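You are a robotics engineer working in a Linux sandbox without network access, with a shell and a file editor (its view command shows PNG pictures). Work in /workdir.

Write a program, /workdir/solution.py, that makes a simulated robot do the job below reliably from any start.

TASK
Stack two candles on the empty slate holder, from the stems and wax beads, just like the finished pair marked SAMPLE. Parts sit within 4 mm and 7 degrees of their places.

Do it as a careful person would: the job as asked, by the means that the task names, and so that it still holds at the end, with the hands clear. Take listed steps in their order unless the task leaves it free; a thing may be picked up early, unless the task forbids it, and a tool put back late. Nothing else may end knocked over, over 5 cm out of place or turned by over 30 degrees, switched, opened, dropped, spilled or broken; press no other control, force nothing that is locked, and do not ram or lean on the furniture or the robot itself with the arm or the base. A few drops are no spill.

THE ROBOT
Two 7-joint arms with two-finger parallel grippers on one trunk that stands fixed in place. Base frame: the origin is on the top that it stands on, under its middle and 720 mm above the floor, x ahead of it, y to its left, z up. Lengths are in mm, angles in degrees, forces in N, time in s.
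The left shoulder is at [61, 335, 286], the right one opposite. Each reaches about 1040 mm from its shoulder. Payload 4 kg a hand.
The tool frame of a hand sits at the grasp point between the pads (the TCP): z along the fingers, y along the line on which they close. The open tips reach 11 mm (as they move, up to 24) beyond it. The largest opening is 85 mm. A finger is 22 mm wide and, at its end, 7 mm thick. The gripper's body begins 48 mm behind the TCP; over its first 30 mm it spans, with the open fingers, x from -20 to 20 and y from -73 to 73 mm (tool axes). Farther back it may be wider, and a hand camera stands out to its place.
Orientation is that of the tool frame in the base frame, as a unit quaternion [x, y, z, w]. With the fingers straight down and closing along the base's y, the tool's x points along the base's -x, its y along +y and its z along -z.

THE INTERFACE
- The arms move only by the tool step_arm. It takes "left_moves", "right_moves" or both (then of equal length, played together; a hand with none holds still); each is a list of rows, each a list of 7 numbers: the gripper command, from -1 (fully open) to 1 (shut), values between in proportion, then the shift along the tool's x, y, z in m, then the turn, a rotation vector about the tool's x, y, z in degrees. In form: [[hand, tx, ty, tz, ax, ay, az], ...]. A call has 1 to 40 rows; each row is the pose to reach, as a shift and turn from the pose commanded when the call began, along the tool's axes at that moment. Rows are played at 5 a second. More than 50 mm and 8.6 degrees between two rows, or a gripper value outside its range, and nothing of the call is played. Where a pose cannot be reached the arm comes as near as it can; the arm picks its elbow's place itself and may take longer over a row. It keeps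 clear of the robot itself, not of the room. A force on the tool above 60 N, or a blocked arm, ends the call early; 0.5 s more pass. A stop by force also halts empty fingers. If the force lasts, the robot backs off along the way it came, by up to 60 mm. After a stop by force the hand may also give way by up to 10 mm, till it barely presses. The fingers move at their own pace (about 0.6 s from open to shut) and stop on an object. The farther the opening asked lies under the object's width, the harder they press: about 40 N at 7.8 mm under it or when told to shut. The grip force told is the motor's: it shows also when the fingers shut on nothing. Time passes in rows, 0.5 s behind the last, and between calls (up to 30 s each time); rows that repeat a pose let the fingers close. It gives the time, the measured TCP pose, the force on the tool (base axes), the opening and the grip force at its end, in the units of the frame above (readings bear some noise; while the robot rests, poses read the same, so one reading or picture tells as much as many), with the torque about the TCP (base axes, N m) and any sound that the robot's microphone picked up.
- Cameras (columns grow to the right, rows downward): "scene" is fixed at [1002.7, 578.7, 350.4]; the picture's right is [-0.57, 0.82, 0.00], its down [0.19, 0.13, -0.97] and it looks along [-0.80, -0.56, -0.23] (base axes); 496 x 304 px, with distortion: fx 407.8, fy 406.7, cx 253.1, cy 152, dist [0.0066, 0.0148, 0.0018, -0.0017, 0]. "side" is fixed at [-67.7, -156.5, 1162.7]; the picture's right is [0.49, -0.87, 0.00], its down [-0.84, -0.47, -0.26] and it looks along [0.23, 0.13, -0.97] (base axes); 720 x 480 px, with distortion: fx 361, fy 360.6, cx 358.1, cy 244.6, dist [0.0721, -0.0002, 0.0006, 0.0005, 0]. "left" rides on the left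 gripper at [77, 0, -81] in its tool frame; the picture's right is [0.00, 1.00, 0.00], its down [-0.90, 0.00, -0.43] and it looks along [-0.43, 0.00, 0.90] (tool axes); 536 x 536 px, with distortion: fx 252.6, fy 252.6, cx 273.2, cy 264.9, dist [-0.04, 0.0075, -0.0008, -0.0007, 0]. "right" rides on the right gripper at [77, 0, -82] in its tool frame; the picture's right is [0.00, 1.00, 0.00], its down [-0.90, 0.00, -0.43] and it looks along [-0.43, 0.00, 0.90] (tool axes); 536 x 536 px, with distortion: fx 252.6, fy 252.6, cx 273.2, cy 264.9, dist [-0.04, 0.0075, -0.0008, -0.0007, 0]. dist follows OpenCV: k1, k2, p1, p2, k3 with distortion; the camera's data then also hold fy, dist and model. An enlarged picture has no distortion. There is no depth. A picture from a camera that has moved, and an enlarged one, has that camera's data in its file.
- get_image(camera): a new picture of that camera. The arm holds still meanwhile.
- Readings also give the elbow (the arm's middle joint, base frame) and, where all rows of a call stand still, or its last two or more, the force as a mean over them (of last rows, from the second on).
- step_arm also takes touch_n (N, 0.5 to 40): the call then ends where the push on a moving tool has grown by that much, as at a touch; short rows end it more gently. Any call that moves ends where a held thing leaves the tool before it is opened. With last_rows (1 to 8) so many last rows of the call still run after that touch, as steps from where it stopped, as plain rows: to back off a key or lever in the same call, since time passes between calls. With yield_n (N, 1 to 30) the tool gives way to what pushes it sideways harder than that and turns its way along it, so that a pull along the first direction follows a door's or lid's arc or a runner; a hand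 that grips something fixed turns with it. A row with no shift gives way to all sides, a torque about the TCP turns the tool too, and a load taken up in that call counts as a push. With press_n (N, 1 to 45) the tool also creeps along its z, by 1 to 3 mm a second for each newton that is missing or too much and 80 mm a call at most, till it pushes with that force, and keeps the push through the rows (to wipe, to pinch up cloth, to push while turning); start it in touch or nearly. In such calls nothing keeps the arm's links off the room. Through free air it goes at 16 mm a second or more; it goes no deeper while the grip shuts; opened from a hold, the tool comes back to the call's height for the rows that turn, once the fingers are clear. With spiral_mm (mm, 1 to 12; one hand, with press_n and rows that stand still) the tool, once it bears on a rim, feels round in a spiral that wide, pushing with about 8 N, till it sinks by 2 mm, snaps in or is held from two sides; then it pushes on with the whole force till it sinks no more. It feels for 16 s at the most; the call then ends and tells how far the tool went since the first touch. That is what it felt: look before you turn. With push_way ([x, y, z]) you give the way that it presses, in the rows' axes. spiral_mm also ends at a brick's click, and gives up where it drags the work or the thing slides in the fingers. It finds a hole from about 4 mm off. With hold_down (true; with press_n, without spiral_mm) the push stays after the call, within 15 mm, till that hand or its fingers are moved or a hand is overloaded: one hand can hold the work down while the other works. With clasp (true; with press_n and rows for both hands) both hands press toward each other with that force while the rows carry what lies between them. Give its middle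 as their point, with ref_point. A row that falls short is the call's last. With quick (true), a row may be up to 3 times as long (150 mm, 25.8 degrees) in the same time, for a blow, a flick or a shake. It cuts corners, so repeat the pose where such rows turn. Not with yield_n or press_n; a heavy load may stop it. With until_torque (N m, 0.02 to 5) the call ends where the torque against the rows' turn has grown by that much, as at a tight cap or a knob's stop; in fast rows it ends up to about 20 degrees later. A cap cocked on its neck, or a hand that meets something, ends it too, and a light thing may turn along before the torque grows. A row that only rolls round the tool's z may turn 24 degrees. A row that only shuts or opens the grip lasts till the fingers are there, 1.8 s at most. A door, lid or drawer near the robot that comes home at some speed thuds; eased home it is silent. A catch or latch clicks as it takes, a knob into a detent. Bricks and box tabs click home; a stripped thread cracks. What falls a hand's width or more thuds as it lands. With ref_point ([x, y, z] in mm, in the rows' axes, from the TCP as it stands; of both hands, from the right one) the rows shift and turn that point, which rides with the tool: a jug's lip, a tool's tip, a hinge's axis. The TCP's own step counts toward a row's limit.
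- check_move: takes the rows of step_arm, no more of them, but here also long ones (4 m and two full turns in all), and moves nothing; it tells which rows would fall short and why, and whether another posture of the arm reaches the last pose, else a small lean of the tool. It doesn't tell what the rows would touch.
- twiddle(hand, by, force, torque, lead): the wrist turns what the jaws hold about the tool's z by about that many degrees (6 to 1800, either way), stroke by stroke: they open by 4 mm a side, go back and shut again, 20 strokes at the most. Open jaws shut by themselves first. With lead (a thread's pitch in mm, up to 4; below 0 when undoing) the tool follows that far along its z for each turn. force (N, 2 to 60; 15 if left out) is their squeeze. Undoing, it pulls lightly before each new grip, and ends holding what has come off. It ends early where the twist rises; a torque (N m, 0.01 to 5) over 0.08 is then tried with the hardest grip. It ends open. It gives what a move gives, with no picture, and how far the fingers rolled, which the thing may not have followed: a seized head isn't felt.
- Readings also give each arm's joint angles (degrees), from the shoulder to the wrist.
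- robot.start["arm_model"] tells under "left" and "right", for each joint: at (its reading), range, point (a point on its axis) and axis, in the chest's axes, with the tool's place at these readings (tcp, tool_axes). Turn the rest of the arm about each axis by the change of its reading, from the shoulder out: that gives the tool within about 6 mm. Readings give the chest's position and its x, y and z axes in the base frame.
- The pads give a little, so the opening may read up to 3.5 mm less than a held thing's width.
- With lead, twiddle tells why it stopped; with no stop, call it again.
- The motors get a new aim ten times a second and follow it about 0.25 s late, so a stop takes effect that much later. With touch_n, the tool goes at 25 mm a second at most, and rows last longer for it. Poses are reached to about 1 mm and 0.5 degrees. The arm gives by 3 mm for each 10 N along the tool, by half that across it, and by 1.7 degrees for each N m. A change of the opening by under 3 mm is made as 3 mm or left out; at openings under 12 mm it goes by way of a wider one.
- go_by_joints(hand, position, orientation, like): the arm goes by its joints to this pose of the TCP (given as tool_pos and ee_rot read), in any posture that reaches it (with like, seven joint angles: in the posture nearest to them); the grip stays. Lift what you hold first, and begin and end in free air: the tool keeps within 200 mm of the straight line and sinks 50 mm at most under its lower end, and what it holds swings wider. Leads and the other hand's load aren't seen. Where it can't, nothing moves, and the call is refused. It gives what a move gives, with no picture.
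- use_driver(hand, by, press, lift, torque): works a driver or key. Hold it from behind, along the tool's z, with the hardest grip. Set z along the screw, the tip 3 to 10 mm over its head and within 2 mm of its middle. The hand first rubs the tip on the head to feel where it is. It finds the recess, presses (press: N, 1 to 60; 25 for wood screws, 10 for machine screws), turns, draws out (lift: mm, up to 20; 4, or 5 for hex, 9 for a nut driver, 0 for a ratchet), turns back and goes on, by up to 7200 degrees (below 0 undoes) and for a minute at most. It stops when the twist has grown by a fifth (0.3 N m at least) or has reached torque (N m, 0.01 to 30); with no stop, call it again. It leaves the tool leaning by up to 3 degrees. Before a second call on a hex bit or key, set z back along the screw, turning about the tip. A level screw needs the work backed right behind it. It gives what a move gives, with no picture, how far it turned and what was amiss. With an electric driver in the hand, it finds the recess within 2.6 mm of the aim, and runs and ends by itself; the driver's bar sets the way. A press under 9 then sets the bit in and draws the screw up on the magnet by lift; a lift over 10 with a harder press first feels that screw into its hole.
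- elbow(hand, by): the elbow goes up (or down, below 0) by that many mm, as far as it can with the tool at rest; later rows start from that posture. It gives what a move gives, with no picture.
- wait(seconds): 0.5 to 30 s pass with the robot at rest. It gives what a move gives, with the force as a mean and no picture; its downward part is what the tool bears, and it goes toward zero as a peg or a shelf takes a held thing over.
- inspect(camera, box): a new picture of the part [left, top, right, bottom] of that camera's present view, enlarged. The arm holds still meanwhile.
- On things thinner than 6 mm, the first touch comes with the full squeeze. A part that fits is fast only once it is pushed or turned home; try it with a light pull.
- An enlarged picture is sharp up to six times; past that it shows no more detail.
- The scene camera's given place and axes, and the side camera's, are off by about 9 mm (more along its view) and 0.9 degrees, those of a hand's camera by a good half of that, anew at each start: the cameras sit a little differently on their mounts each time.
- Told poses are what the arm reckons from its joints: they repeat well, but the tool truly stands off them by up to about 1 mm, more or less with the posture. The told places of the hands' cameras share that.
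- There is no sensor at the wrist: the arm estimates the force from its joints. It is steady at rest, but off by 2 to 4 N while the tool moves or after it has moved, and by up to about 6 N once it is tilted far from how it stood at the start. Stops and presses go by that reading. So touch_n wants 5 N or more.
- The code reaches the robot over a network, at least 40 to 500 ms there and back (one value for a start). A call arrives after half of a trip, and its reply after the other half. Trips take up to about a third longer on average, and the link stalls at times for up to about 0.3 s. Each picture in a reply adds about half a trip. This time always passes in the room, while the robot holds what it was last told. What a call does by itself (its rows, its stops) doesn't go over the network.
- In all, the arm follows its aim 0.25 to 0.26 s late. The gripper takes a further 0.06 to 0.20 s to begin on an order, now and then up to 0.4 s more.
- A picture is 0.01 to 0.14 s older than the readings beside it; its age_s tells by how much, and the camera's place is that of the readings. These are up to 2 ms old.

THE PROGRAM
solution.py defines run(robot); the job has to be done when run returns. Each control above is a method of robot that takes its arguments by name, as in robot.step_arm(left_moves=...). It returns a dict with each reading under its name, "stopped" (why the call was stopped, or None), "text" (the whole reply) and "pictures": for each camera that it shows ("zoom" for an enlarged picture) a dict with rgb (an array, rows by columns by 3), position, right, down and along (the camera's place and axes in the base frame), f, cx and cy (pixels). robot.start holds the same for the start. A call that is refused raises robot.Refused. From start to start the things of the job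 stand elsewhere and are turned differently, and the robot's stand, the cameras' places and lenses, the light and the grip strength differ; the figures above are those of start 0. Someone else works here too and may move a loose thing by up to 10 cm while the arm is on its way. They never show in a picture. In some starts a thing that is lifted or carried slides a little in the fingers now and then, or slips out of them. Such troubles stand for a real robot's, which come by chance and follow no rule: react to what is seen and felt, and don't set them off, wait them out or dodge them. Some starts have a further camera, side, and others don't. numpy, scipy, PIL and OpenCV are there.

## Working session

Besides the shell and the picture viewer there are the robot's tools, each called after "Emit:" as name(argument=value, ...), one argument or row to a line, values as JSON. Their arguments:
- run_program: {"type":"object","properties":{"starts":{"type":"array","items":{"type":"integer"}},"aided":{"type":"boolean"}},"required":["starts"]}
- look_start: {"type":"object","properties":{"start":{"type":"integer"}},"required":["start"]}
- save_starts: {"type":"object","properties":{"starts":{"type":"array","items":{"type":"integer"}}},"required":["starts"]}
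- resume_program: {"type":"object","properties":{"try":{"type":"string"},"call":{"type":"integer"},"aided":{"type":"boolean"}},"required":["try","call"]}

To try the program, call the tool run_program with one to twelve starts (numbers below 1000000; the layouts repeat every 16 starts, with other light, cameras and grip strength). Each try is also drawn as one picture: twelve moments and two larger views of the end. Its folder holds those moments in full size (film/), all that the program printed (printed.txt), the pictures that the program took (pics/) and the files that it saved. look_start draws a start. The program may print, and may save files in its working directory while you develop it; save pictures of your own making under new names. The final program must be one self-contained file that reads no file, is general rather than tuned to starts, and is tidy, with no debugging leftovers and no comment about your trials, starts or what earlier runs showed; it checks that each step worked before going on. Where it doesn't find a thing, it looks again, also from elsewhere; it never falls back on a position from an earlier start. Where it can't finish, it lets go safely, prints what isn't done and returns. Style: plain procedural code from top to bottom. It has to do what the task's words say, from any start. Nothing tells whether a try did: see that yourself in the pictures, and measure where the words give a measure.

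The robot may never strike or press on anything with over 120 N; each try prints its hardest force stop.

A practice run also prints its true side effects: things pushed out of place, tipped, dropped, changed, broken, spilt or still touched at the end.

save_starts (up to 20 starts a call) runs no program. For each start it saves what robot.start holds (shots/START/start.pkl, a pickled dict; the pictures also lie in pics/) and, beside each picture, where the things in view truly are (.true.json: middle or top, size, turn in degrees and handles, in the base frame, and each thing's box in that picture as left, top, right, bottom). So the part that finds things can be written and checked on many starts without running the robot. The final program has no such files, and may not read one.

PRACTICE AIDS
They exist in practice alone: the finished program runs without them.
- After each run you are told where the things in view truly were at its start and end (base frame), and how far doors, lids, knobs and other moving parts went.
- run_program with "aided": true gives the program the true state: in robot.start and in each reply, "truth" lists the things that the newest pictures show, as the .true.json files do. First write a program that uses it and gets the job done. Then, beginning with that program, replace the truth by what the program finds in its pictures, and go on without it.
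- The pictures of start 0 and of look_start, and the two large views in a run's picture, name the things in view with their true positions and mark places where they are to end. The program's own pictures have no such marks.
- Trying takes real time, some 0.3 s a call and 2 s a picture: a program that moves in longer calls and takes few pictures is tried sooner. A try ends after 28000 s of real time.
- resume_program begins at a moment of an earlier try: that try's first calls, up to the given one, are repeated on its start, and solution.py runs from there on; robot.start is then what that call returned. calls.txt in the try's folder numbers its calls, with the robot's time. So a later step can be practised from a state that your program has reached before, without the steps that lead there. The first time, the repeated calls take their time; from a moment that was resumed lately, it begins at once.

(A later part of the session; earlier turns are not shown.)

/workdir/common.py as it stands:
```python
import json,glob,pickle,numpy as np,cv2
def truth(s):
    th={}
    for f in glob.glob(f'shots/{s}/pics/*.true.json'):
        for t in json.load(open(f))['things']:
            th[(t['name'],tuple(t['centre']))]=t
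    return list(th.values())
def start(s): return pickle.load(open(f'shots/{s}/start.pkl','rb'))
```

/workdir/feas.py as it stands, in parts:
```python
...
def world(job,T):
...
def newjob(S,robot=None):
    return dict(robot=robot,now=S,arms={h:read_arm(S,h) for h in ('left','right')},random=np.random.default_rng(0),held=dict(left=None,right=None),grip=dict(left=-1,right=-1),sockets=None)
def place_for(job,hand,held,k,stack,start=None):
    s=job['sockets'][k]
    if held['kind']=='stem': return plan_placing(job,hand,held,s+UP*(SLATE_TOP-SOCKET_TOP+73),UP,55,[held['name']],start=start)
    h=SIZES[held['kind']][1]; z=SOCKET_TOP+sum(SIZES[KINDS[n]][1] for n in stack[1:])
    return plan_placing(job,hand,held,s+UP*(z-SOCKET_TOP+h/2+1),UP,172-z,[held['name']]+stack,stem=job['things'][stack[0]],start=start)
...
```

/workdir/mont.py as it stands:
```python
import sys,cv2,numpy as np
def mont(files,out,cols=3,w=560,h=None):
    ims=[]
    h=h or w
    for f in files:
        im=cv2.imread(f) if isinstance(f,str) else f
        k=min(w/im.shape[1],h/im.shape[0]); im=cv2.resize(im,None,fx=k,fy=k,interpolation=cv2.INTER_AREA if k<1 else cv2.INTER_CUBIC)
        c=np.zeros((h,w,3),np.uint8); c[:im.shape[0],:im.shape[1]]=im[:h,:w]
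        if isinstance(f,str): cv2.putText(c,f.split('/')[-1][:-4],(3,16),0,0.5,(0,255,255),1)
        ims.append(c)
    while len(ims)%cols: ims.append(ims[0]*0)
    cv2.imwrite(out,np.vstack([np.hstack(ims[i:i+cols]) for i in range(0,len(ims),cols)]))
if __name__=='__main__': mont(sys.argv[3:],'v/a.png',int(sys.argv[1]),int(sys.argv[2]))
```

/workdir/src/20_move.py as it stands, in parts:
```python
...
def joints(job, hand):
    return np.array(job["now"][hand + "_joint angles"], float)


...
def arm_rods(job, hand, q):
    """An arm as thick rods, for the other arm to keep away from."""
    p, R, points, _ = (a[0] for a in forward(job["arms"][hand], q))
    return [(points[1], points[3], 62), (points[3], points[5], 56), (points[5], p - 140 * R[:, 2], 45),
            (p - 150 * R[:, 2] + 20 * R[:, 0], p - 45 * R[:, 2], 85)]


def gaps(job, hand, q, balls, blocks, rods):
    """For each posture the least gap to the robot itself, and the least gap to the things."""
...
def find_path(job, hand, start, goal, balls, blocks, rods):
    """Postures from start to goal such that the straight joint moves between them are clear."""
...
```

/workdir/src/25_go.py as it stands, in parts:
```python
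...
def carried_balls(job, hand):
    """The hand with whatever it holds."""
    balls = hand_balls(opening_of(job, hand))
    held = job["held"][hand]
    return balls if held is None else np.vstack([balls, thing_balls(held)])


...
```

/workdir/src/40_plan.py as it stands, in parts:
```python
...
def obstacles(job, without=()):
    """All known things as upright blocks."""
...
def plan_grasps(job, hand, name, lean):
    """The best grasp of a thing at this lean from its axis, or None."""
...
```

```bash
cd /workdir; ls runs/010_start4 runs/010_start4/pics | head -100; cat runs/010_start4/printed.txt; python -c "
import pickle
for r in ('009_start0','010_start4'):
    L=pickle.load(open(f'runs/{r}/log.pkl','rb'))
    print(r,[(i,l['tag'],l['name'],l['hand'][0]) for i,l in enumerate(L)])
print(L[0]['truth'])
print({k:v for k,v in L[0]['full'].items() if k!='rgb'})
print({k:v for k,v in L[0]['zoom'].items() if k!='rgb'})
"
```

```text
runs/010_start4:
calls.txt
film
film.png
log.pkl
pics
printed.txt
solution.py

runs/010_start4/pics:
000_left.json
000_left.png
000_right.json
000_right.png
000_scene.json
000_scene.png
000_side.json
000_side.png
006_zoom.json
006_zoom.png
007_zoom.json
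007_zoom.png
008_zoom.json
008_zoom.png
009_zoom.json
009_zoom.png
017_left.json
017_left.png
018_zoom.json
018_zoom.png
025_left.json
025_left.png
026_zoom.json
026_zoom.png
031_left.json
031_left.png
032_zoom.json
032_zoom.png
037_left.json
037_left.png
038_zoom.json
038_zoom.png
044_left.json
044_left.png
045_zoom.json
045_zoom.png
052_left.json
052_left.png
057_left.json
057_left.png
058_zoom.json
058_zoom.png
063_left.json
063_left.png
064_zoom.json
064_zoom.png
073_left.json
073_left.png
074_zoom.json
074_zoom.png
080_left.json
080_left.png
086_left.json
086_left.png
087_zoom.json
087_zoom.png
092_left.json
092_left.png
093_zoom.json
093_zoom.png
101_left.json
101_left.png
102_zoom.json
102_zoom.png
108_left.json
108_left.png
112_left.json
112_left.png
113_zoom.json
113_zoom.png
118_left.json
118_left.png
119_zoom.json
119_zoom.png
127_left.json
127_left.png
128_zoom.json
128_zoom.png
133_left.json
133_left.png
139_left.json
139_left.png
140_zoom.json
140_zoom.png
144_left.json
144_left.png
145_zoom.json
145_zoom.png
156_left.json
156_left.png
stem0 left 32 room 1.00 travel True t 26.1 [ 66.  44. -45.  88.   2.  42.  62.]
   err [ 0.1 -0.1 -0.9] [-0.4  0.1  0.3] True opening 9.4 28.7 [-0.2, -1.5, 0.2] [-0.1  0.2  0.4]
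   held 9.4 (array([0.1, 0.4, 0.7]), 0)
   above [-0.   0.6  0.3] (array([-0.3, -1.2,  0.1]), 0) [] [] room 1.00 0.0 [ 57.  47. -23.  74.  -0.  89. 148.]
   down False stopped in row 12 (left hand): the force on the tool changed [-0.4 -0.4  2.6] [-3.5, -0.9, 1.4]
   after (array([-2.8, -3.4,  2. ]), 1)
blue left 32 room 1.00 travel True t 54.5 [ -1.  49.  -3.  80. -14.  78. 155.]
   err [0.6 0.3 0.2] [-0.2 -0.1  0.7] True opening 49.7 28.7 [-1.9, -0.5, 1.3] [-0.2 -0.1  0.7]
   held 49.7 (array([ 0.3, -0.7,  0.9]), 0)
   above [ 0.6 -0.1 -0.2] (array([ 0.3, -0.5, -0.1]), 0) [144.0, -83.0, 89.0] 1 room 1.00 0.0 [ 52.  42. -24.  78.  -5.  86. 138.]
   down True  [-0.7 -0.3  1.1] [-0.9, -3.3, 3.3]
   after (array([-0.8, -0.4,  0. ]), 0)
pink left 32 room 1.00 travel True t 97.2 [  98.   56.  -34.   74.   58.   81. -135.]
   err [ 0.4  0.3 -0.3] [ 0.2  0.4 -0.2] True opening 35.3 29.2 [-0.6, -1.5, -0.1] [ 0.   0.4 -0. ]
   held 35.3 (array([ 0.4, -0.1,  0.3]), 0)
   above [ 0.2  0.2 -0.2] (array([ 0.3, -0.3, -0.1]), 0) [146.0, -79.0, 89.0] 5 room 1.00 0.0 [  96.   36.    1.   85.   23.   82. -141.]
   down False stopped in row 21 (left hand): the force on the tool changed [-4.5 -3.9 32. ] [-2.6, -2.5, 0.0]
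   after (array([-66.8, -64.4, -44. ]), 0)
yellow left 32 room 0.89 travel True t 139.1 [ 76.  47.  -5.  84. -17.  75. 148.]
   err [ 0.8 -0.2 -0.5] [0.2 0.3 0.1] True opening 44.8 28.6 [0.0, 0.3, 1.3] [0.3 0.2 0.1]
   held 44.8 (array([-0.9, -1.2, -0.3]), 0)
   above [-0.4 -0.   0. ] (array([-0.1, -0.5,  0. ]), 1) [144.0, -83.0, 89.0] 0 room 1.00 0.0 [ 66.  43.  -4.  73. -10.  94. 157.]
   down True  [ 0.4  0.4 -1.1] [-0.4, -0.9, -0.4]
   after (array([ -0.8,  -0.4, -28. ]), 0)
green left 32 room 1.00 travel True t 178.6 [  69.   30.   32.  132.   14.   43. -139.]
   err [ 0.3  0.2 -0. ] [-0.5  0.3  0.2] True opening 32.5 28.9 [-2.4, -2.6, 1.2] [-0.5  0.2  0.2]
   held 32.5 (array([-0.5, -0.2, -0.3]), 0)
   above [-0.2  0.1 -0.2] (array([-0.8, -0.5,  0.4]), 0) [145.0, -81.0, 89.0] 2 room 1.00 0.0 [ 100.   28.   -0.  101.   33.   66. -126.]
   down True  [ 0.3  0.5 -0. ] [-2.1, -1.6, -0.8]
   after (array([ -0.8,  -1.4, -28. ]), 0)
red left 32 room 1.00 travel True t 216.1 [136.  63.  49.  63. -13.  60. -75.]
   err [ 0.   0.7 -0.1] [-0.6 -0.7 -0.3] True opening 38.1 29.1 [-2.6, -1.8, -0.4] [-0.4 -0.5  0.4]
   held 38.1 (array([0.1, 0.9, 0.5]), 1)
travel failed None 38.1
009_start0 [(0, 'hover', 'stem0', 'l'), (1, 'held', 'stem0', 'l'), (2, 'above', 'stem0', 'l'), (3, 'after', 'stem0', 'l'), (4, 'hover', 'blue', 'l'), (5, 'held', 'blue', 'l'), (6, 'above', 'blue', 'l'), (7, 'after', 'blue', 'l'), (8, 'hover', 'pink', 'l'), (9, 'hover', 'pink', 'l'), (10, 'held', 'pink', 'l'), (11, 'above', 'pink', 'l'), (12, 'after', 'pink', 'l'), (13, 'hover', 'yellow', 'l'), (14, 'held', 'yellow', 'l'), (15, 'above', 'yellow', 'l'), (16, 'after', 'yellow', 'l'), (17, 'hover', 'green', 'l'), (18, 'held', 'green', 'l'), (19, 'above', 'green', 'l'), (20, 'after', 'green', 'l'), (21, 'hover',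 'red', 'r'), (22, 'held', 'red', 'r'), (23, 'above', 'red', 'r'), (24, 'after', 'red', 'r'), (25, 'hover', 'stem1', 'r'), (26, 'held', 'stem1', 'r'), (27, 'above', 'stem1', 'r'), (28, 'after', 'stem1', 'r'), (29, 'hover', 'purple', 'r'), (30, 'held', 'purple', 'r'), (31, 'above', 'purple', 'r'), (32, 'after', 'purple', 'r'), (33, 'hover', 'orange', 'r'), (34, 'held', 'orange', 'r'), (35, 'above', 'orange', 'r'), (36, 'after', 'orange', 'r'), (37, 'hover', 'white', 'r'), (38, 'held', 'white', 'r'), (39, 'above', 'white', 'r'), (40, 'after', 'white', 'r'), (41, 'hover', 'teal', 'r'), (42, 'held', 'teal', 'r'), (43, 'above', 'teal', 'r'), (44, 'after', 'teal', 'r'), (45, 'hover', 'brown', 'r'), (46, 'held', 'brown', 'r'), (47, 'above', 'brown', 'r'), (48, 'after', 'brown', 'r')]
010_start4 [(0, 'hover', 'stem0', 'l'), (1, 'held', 'stem0', 'l'), (2, 'above', 'stem0', 'l'), (3, 'after', 'stem0', 'l'), (4, 'hover', 'blue', 'l'), (5, 'above', 'blue', 'l'), (6, 'after', 'blue', 'l'), (7, 'hover', 'pink', 'l'), (8, 'above', 'pink', 'l'), (9, 'after', 'pink', 'l'), (10, 'hover', 'yellow', 'l'), (11, 'above', 'yellow', 'l'), (12, 'after', 'yellow', 'l'), (13, 'hover', 'green', 'l'), (14, 'above', 'green', 'l'), (15, 'after', 'green', 'l'), (16, 'hover', 'red', 'l'), (17, 'lost', 'red', 'l')]
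[{'name': 'slate holder', 'centre': [184.0, -42.0, 17.0], 'size': [200.0, 85.0, 34.0], 'yaw': 46.0, 'tilt': 0, 'foot_top_z': [0.0, 34.0]}, {'name': 'wax stem', 'centre': [-109.0, -233.0, 79.0], 'size': [10.0, 10.0, 146.0], 'yaw': 135.0, 'tilt': 0, 'foot_top_z': [6.0, 152.0]}, {'name': 'wax stem', 'centre': [368.0, 248.0, 79.0], 'size': [10.0, 10.0, 146.0], 'yaw': 133.0, 'tilt': 0, 'foot_top_z': [6.0, 152.0]}, {'name': 'blue wax bead', 'centre': [476.0, 237.0, 8.0], 'size': [50.0, 50.0, 16.0], 'yaw': 23.0, 'tilt': 0, 'foot_top_z': [0.0, 16.0]}, {'name': 'pink wax bead', 'centre': [-13.0, -229.0, 20.0], 'size': [36.0, 36.0, 28.0], 'yaw': 178.0, 'tilt': 0, 'foot_top_z': [6.0, 34.0]}, {'name': 'yellow wax bead', 'centre': [33.0, -97.0, 16.0], 'size': [45.0, 45.0, 20.0], 'yaw': 141.0, 'tilt': 0, 'foot_top_z': [6.0, 26.0]}, {'name': 'green wax bead', 'centre': [278.0, 279.0, 11.0], 'size': [33.0, 33.0, 22.0], 'yaw': 68.0, 'tilt': 0, 'foot_top_z': [0.0, 22.0]}, {'name': 'red wax bead', 'centre': [-72.0, -318.0, 19.0], 'size': [38.0, 38.0, 26.0], 'yaw': 118.0, 'tilt': 0, 'foot_top_z': [6.0, 32.0]}, {'name': 'purple wax bead', 'centre': [94.0, -211.0, 14.0], 'size': [45.0, 45.0, 20.0], 'yaw': 129.0, 'tilt': 18, 'foot_top_z': [-3.0, 31.0]}, {'name': 'orange wax bead', 'centre': [210.0, 147.0, 17.0], 'size': [33.0, 33.0, 22.0], 'yaw': -100.0, 'tilt': 0, 'foot_top_z': [6.0, 28.0]}, {'name': 'white wax bead', 'centre': [319.0, 31.0, 13.0], 'size': [50.0, 50.0, 16.0], 'yaw': -65.0, 'tilt': 15, 'foot_top_z': [-3.0, 29.0]}, {'name': 'teal wax bead', 'centre': [-190.0, -205.0, 14.0], 'size': [36.0, 36.0, 28.0], 'yaw': -34.0, 'tilt': 0, 'foot_top_z': [0.0, 28.0]}, {'name': 'brown wax bead', 'centre': [406.0, 289.0, 15.0], 'size': [38.0, 38.0, 26.0], 'yaw': -32.0, 'tilt': 8, 'foot_top_z':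 [-1.0, 32.0]}, {'name': 'left bead board', 'centre': [-21.0, -205.0, 15.0], 'size': [235.0, 155.0, 30.0], 'yaw': 45.0, 'tilt': 0, 'foot_top_z': [0.0, 30.0]}, {'name': 'sticky-footed wick', 'centre': [-284.0, -354.0, 37.0], 'size': [15.0, 15.0, 67.0], 'yaw': 135.0, 'tilt': 0, 'foot_top_z': [4.0, 71.0]}, {'name': 'sticky-footed wick', 'centre': [-316.0, -387.0, 37.0], 'size': [15.0, 15.0, 67.0], 'yaw': 135.0, 'tilt': 0, 'foot_top_z': [4.0, 71.0]}]
{'position': array([-126.3, -239.3,  293.2]), 'right': array([-0.3401,  0.9404, -0.0039]), 'down': array([ 0.9344,  0.3374, -0.1142]), 'along': array([-0.1061, -0.0425, -0.9934]), 'f': 252.6, 'cx': 273.2, 'cy': 264.9, 'fy': 252.6, 'dist': array([-0.04  ,  0.0075, -0.0008, -0.0007,  0.    ]), 'model': 'radial', 'age_s': 0.097}
{'position': array([-126.2, -239.4,  293.1]), 'right': array([-0.3403,  0.9404, -0.0037]), 'down': array([ 0.9343,  0.3377, -0.1142]), 'along': array([-0.1062, -0.0423, -0.9934]), 'f': 706.9, 'cx': 265.3, 'cy': 121.2, 'age_s': 0.081}
```

```bash
cd /workdir; python mont.py 2 740 runs/010_start4/pics/00[6-9]_zoom.png; cp v/a.png v/s.png; python -c "
import pickle,cv2
from mont import mont
L=pickle.load(open('runs/010_start4/log.pkl','rb'))
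mont([l['full']['rgb'][...,::-1].copy() for l in L[:12]],'v/a.png',4,480)
mont([l['zoom']['rgb'][...,::-1].copy() for l in L[:12]],'v/b.png',4,480)
"
```

```text
(no output)
```

View /workdir/v/s.png

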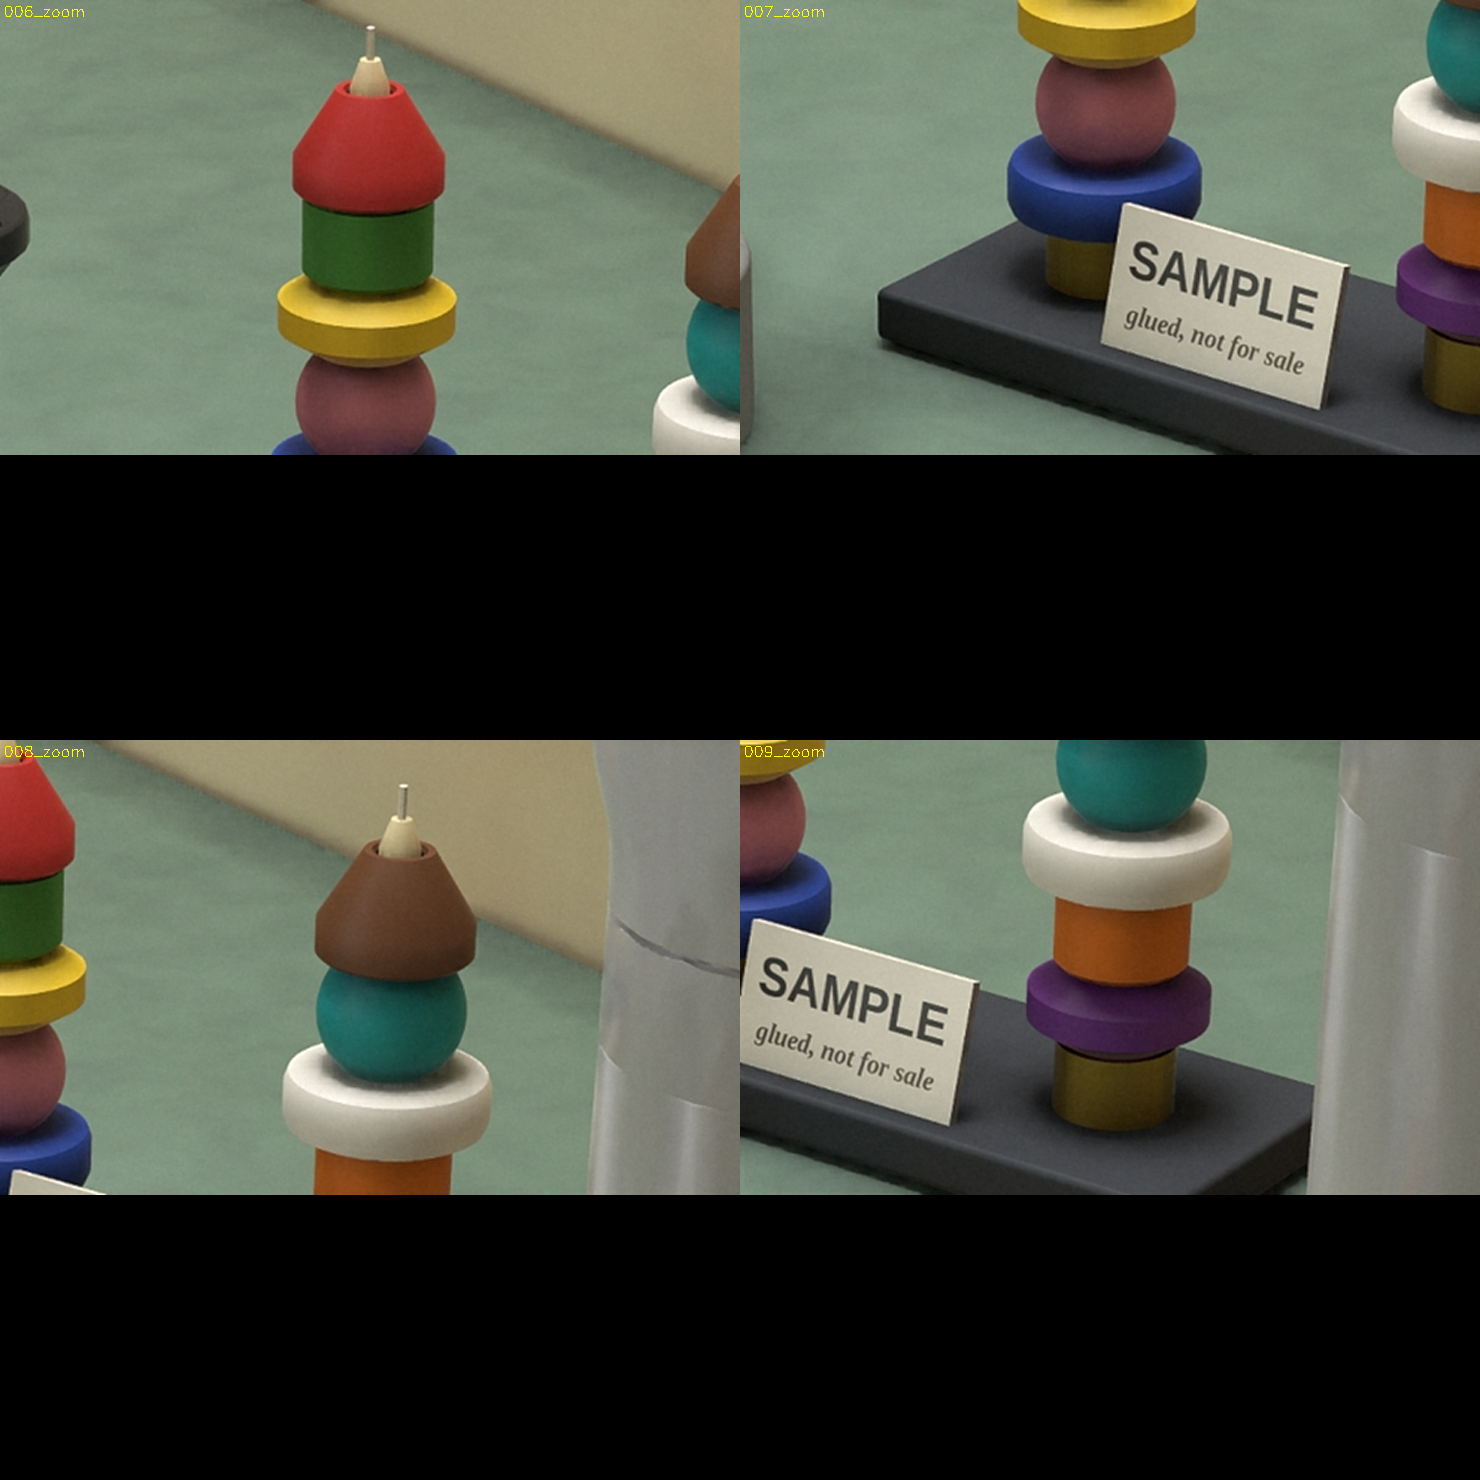

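View /workdir/v/a.png

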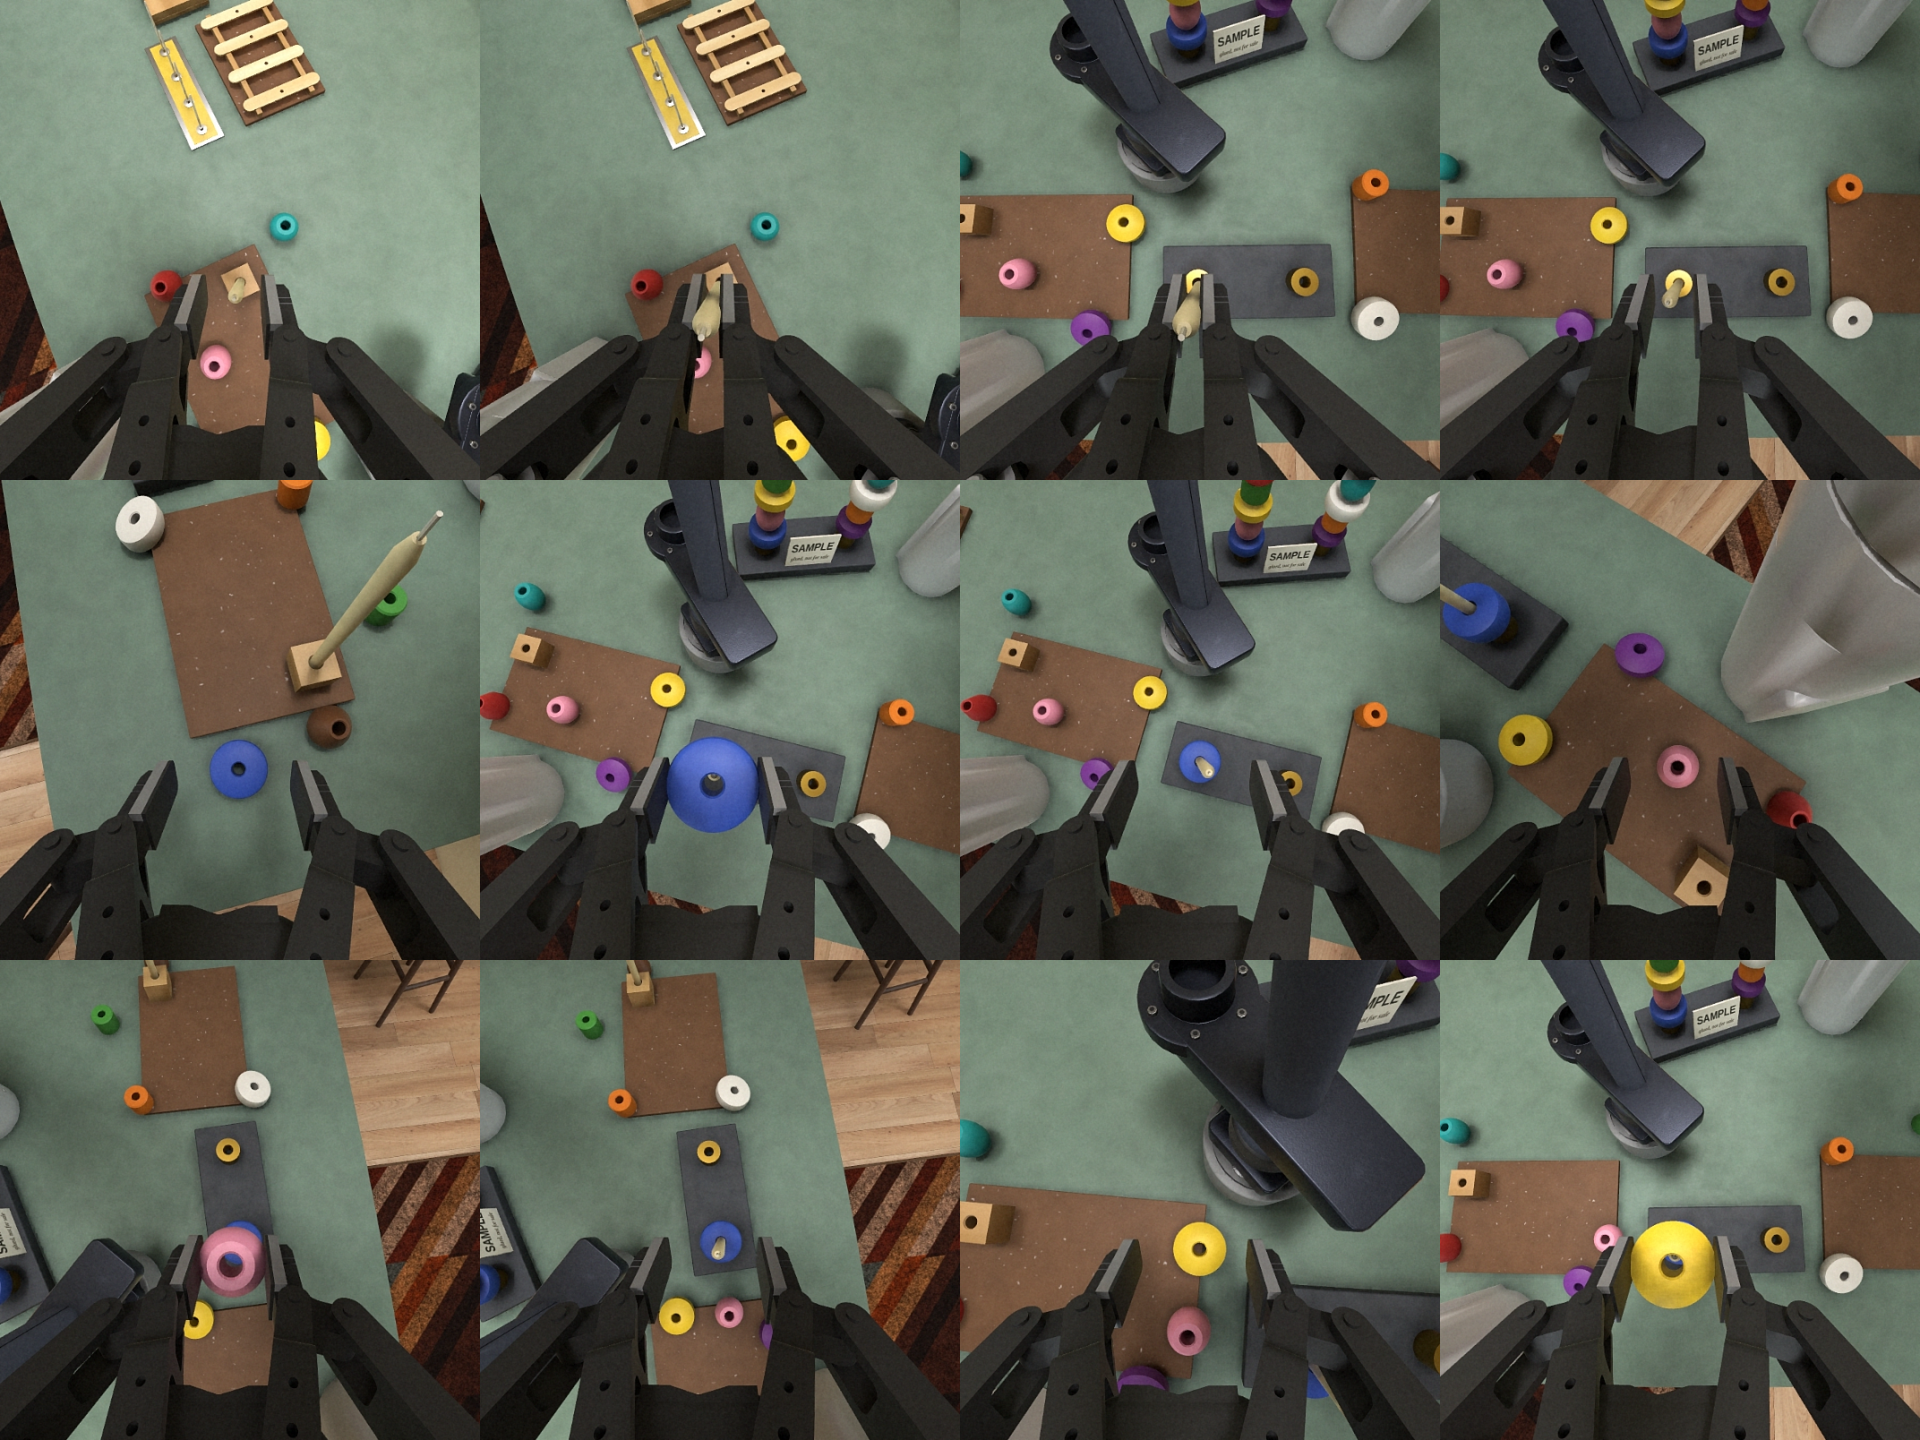

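View /workdir/v/b.png

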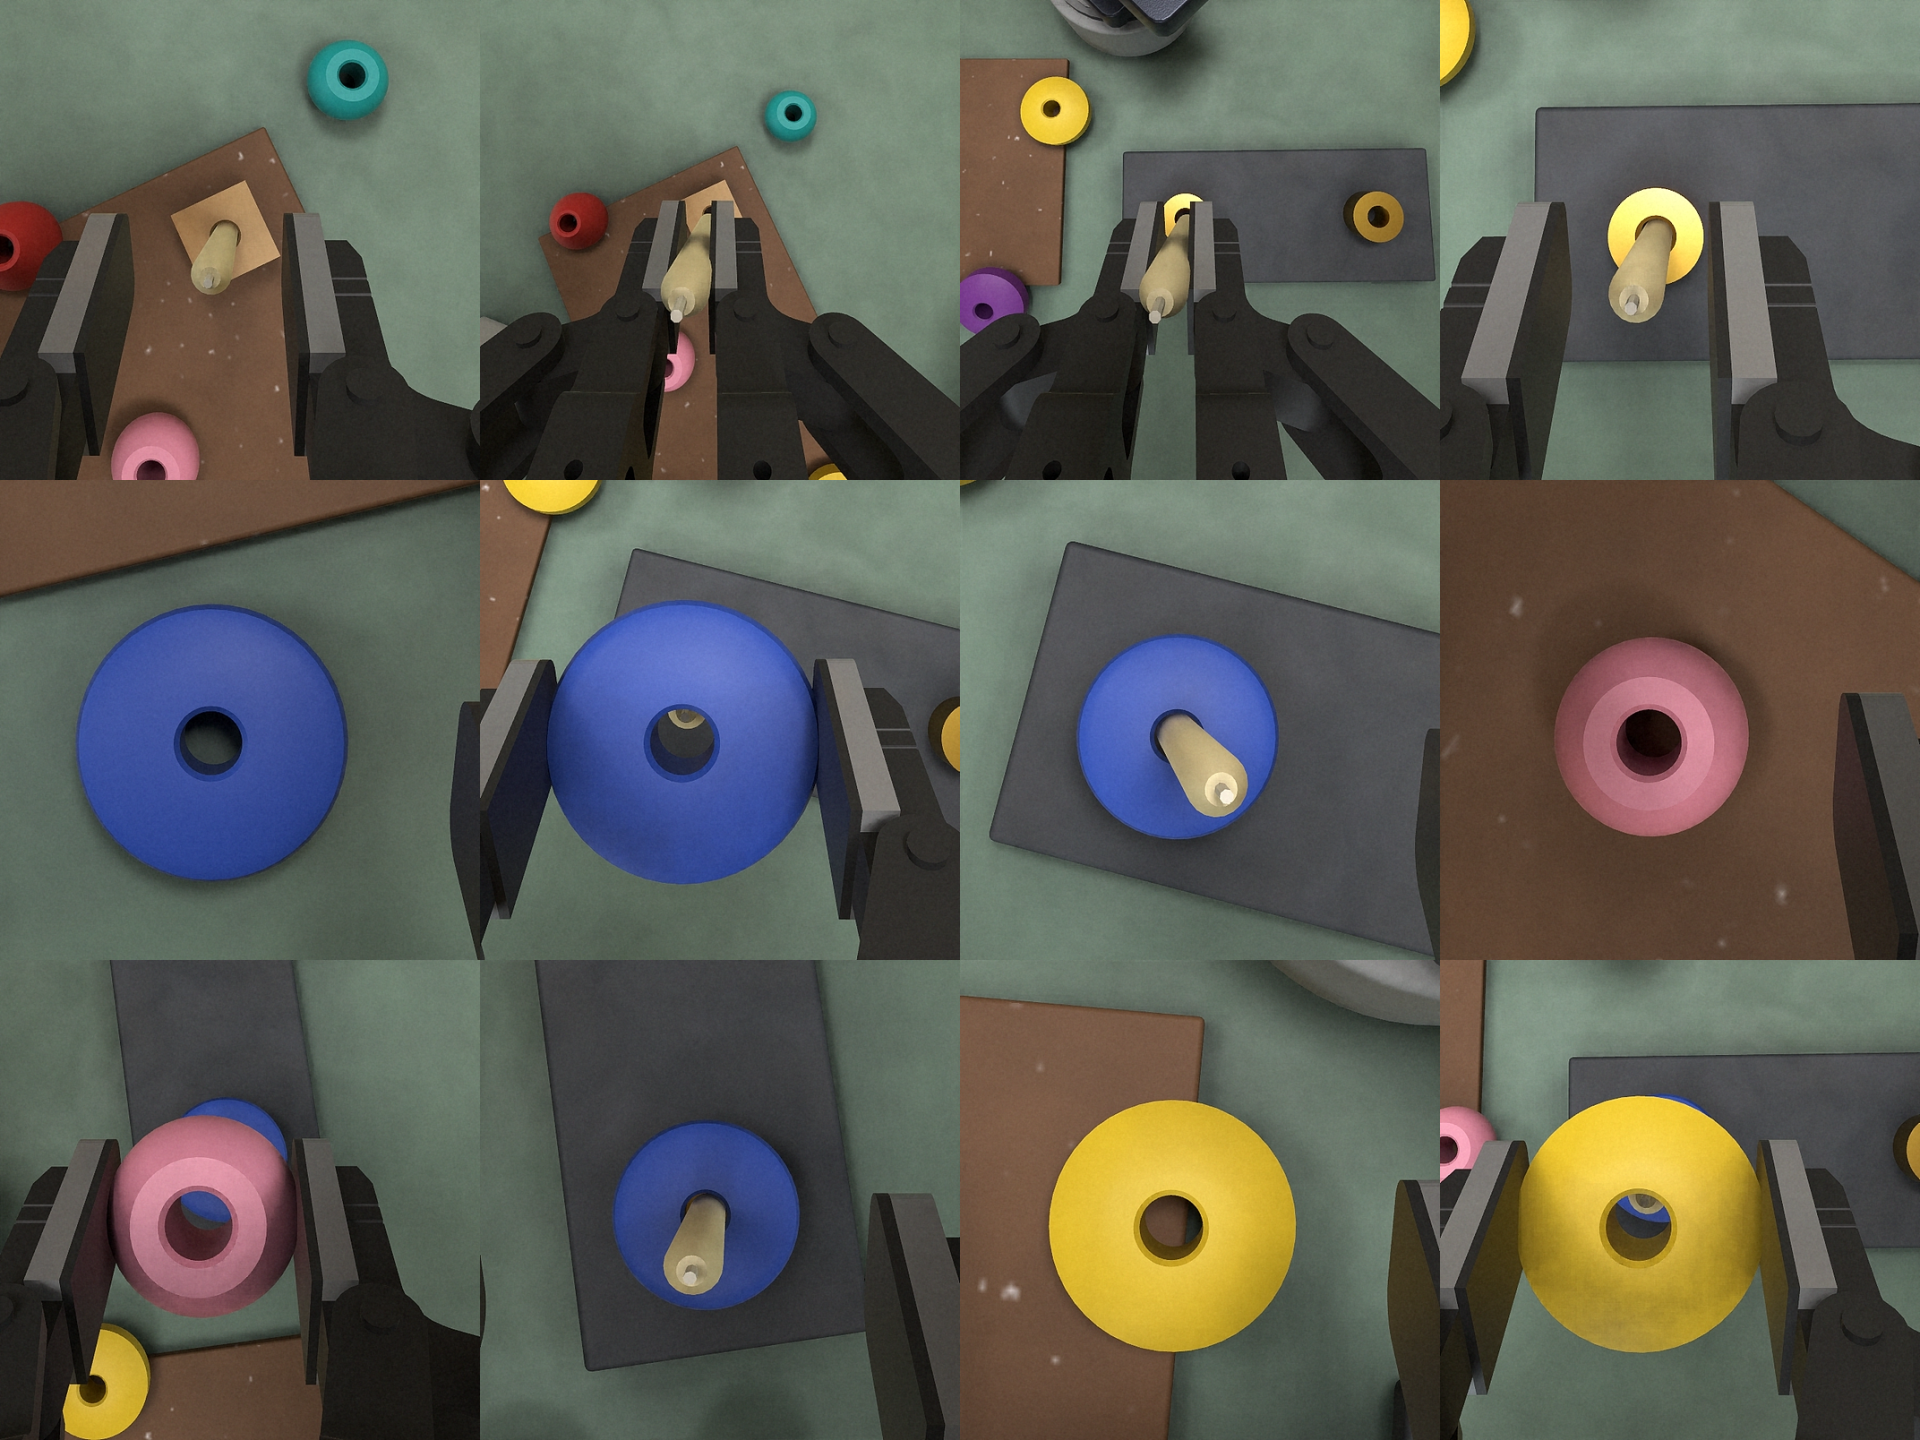

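```bash
cd /workdir; python -c "
from common import *
for s in range(16):
    T=truth(s)
    print(s,[(t['name'][:6],t['centre'][:2],t['yaw']) for t in T if 'holder' in t['name'] or 'sample' in t['name'].lower() or 'board' in t['name']])
print(sorted({t['name'] for s in range(16) for t in truth(s)}))
"; cat start0/pics/000_side.json; ls start0/pics shots/0/pics
```

```text
0 [('slate ', [121.0, -109.0], -163.0), ('right ', [276.0, 92.0], 45.0)]
1 [('slate ', [117.0, -155.0], -11.0), ('right ', [276.0, 92.0], 45.0)]
2 [('slate ', [131.0, -136.0], 18.0), ('right ', [276.0, 92.0], 45.0)]
3 [('slate ', [91.0, -90.0], 61.0), ('right ', [276.0, 92.0], 45.0)]
4 [('slate ', [184.0, -42.0], 46.0), ('right ', [337.0, 161.0], 43.0)]
5 [('slate ', [104.0, -115.0], 49.0), ('right ', [287.0, 87.0], 50.0)]
6 [('slate ', [132.0, -136.0], 36.0), ('right ', [269.0, 78.0], 46.0)]
7 [('slate ', [129.0, -143.0], 46.0), ('right ', [263.0, 83.0], 44.0)]
8 [('slate ', [190.0, -47.0], -145.0), ('right ', [346.0, 163.0], 45.0)]
9 [('slate ', [166.0, -84.0], -67.0), ('right ', [329.0, 118.0], 54.0)]
10 [('slate ', [183.0, -11.0], 51.0), ('right ', [353.0, 163.0], 43.0)]
11 [('slate ', [159.0, -116.0], -64.0), ('right ', [276.0, 92.0], 45.0)]
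12 [('slate ', [36.0, -158.0], -128.0), ('right ', [234.0, 22.0], 47.0)]
13 [('slate ', [132.0, -100.0], 93.0), ('right ', [276.0, 92.0], 45.0)]
14 [('slate ', [28.0, -176.0], 41.0), ('right ', [205.0, 21.0], 45.0)]
15 [('slate ', [127.0, -95.0], 47.0), ('right ', [281.0, 127.0], 46.0)]
['blue wax bead', 'brown wax bead', 'green wax bead', 'orange wax bead', 'pink wax bead', 'purple wax bead', 'red wax bead', 'right bead board', 'slate holder', 'teal wax bead', 'wax stem', 'white wax bead', 'yellow wax bead']
{"position": [-67.7, -156.5, 1162.7], "right": [0.4916, -0.8708, 0.0], "down": [-0.841, -0.4748, -0.2593], "along": [0.2258, 0.1275, -0.9658], "f": 361.0, "cx": 358.1, "cy": 244.6, "fy": 360.6, "dist": [0.0721, -0.0002, 0.0006, 0.0005, 0], "model": "radial", "age_s": 0.103}shots/0/pics:
000_left.json
000_left.png
000_left.true.json
000_right.json
000_right.png
000_right.true.json
000_scene.json
000_scene.png
000_scene.true.json
000_side.json
000_side.png
000_side.true.json

start0/pics:
000_left.json
000_left.png
000_right.json
000_right.png
000_scene.json
000_scene.png
000_side.json
000_side.png
```

View /workdir/runs/010_start4/film.png

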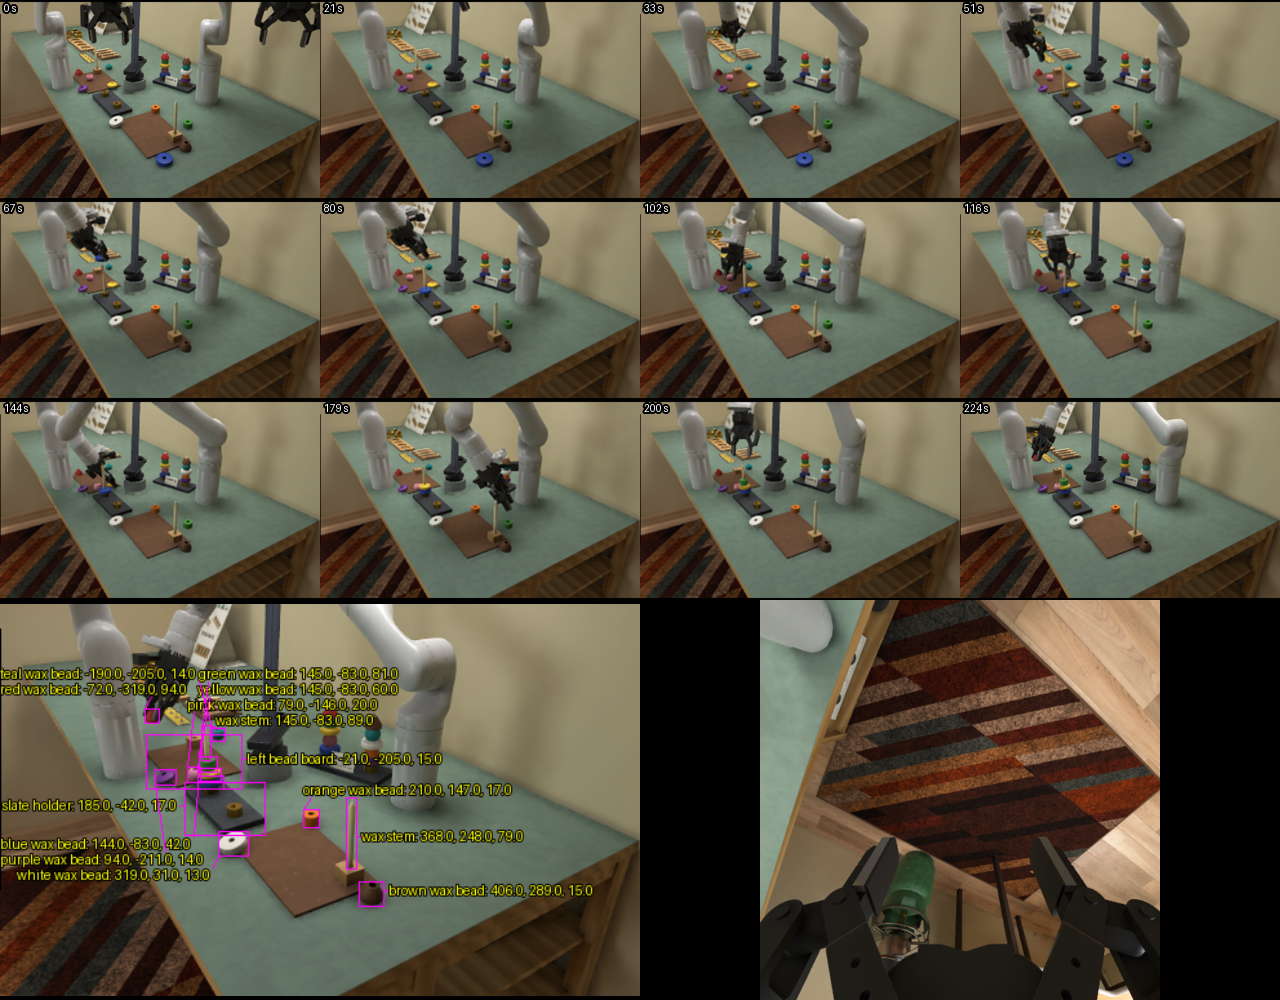

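```bash
cd /workdir; python -c "
from common import *
import matplotlib; matplotlib.use('Agg'); import matplotlib.pyplot as P
" 2>&1 | tail -1; python -c "
from common import *
im=np.full((1100,1200,3),255,np.uint8)
col=dict(blue=(255,0,0),white=(160,160,160),yellow=(0,220,220),purple=(160,0,120),green=(0,160,0),orange=(0,140,255),pink=(200,150,255),teal=(160,160,0),red=(0,0,255),brown=(30,60,110),wax=(0,0,0),slate=(80,80,80))
px=lambda x,y:(int(600+x),int(550-y))
for x,y in((60,330),(60,-330),(0,0)): cv2.circle(im,px(x,y),47,(0,0,0),2)
for k in range(-500,600,100):
    cv2.line(im,px(k,-550),px(k,550),(230,230,230)); cv2.line(im,px(-600,k),px(600,k),(230,230,230))
for s in range(16):
    for t in truth(s):
        n=t['name'].split()[0]; c=t['centre']
        if n=='slate':
            d=55*np.array([np.cos(np.radians(t['yaw'])),np.sin(np.radians(t['yaw']))]); cv2.line(im,px(*(c[:2]-d)),px(*(c[:2]+d)),col[n],2)
        elif n in col: cv2.circle(im,px(*c[:2]),5 if n=='wax' else 9,col[n],-1)
cv2.imwrite('v/a.png',im)
"
```

```text
ModuleNotFoundError: No module named 'matplotlib'
```

View /workdir/v/a.png

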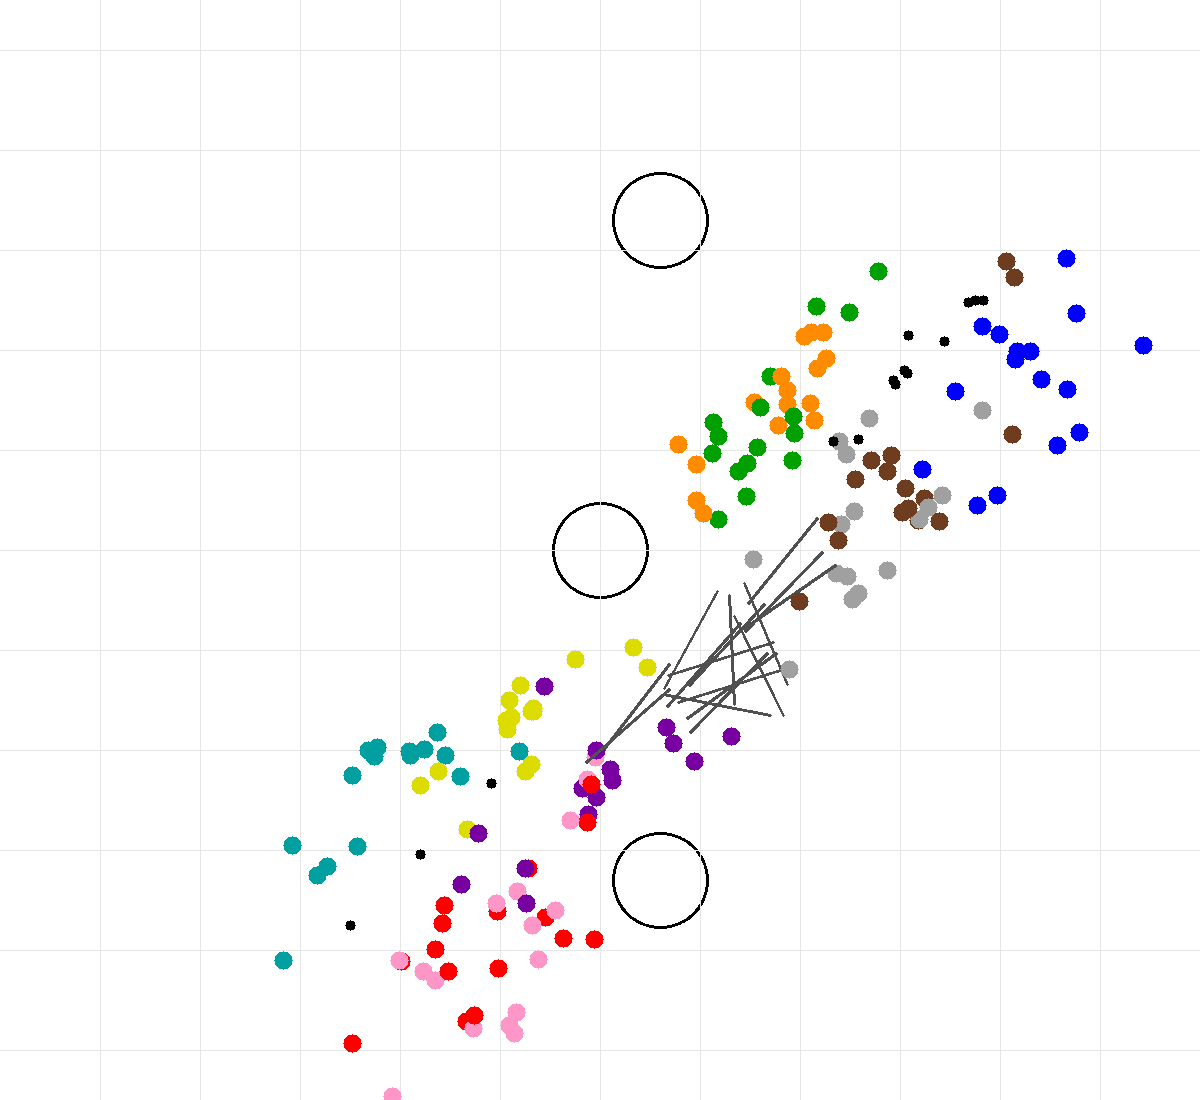

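```bash
cd /workdir; tail -12 runs/010_start4/calls.txt | cut -c1-260; cat > t1.py <<'E'
exec(open('feas.py').read().split("if __name__")[0])
import pickle
L=pickle.load(open('runs/010_start4/log.pkl','rb'))
S=start(4); job=newjob(S); world(job,truth(4)); job['now']=L[-1]['now']
print(job['arms']['left']['range'], job['arms']['right']['range'])
print(joints(job,'left'),joints(job,'right'))
stack=['stem0','blue','pink','yellow','green']
z=34
for n in stack:
    th=job['things'][n]; h=SIZES[th['kind']][1]
    th['centre']=np.array([*job['sockets'][0][:2],z+h/2 if n!='stem0' else 87]); z+=h*(n!='stem0')
job['now']=L[-2]['now']
g=plan_grasps(job,'left','red',32); job['held']['left']=g['held']; job['things']['red']['centre']=None
job['now']=L[-1]['now']
pl=place_for(job,'left',g['held'],0,stack); print(pl['posture'].round())
rods=arm_rods(job,'right',joints(job,'right'))
print(gaps(job,'left',np.array([joints(job,'left'),pl['posture']]),carried_balls(job,'left'),obstacles(job),rods))
for i in range(5):
    t=time.time(); p=find_path(job,'left',joints(job,'left'),pl['posture'],carried_balls(job,'left'),obstacles(job),rods); print(p and np.round(p),time.time()-t)
E
python t1.py
```

```text
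126 211.7 s go_by_joints
127 214.0 s go_by_joints
128 216.1 s go_by_joints
129 216.2 s get_image
130 216.3 s inspect
131 218.0 s step_arm
132 219.2 s step_arm
133 220.8 s step_arm
134 223.1 s step_arm
135 223.2 s get_image
136 224.1 s get_image
137 224.2 s inspect
[[-175.  175.]
 [-126.  126.]
 [-175.  175.]
 [   2.  145.]
 [-175.  175.]
 [-117.  117.]
 [-175.  175.]] [[-175.  175.]
 [-126.  126.]
 [-175.  175.]
 [   2.  145.]
 [-175.  175.]
 [-117.  117.]
 [-175.  175.]]Traceback (most recent call last):
  File "/workdir/t1.py", line 6, in <module>
    print(joints(job,'left'),joints(job,'right'))
          ~~~~~~^^^^^^^^^^^^
  File "<string>", line 15, in joints
KeyError: 'left_joint angles'
```

```bash
cd /workdir; python -c "
import pickle
L=pickle.load(open('runs/010_start4/log.pkl','rb')); print(L[-1]['now'])"; tail -3 runs/010_start4/calls.txt; head -5 runs/010_start4/calls.txt
```

```text
{'stopped': None, 'taken': ''}
135 223.2 s get_image
136 224.1 s get_image
137 224.2 s inspect
1 2.5 s go_by_joints
2 4.8 s go_by_joints
3 7.2 s go_by_joints
4 9.5 s go_by_joints
5 9.6 s inspect
```

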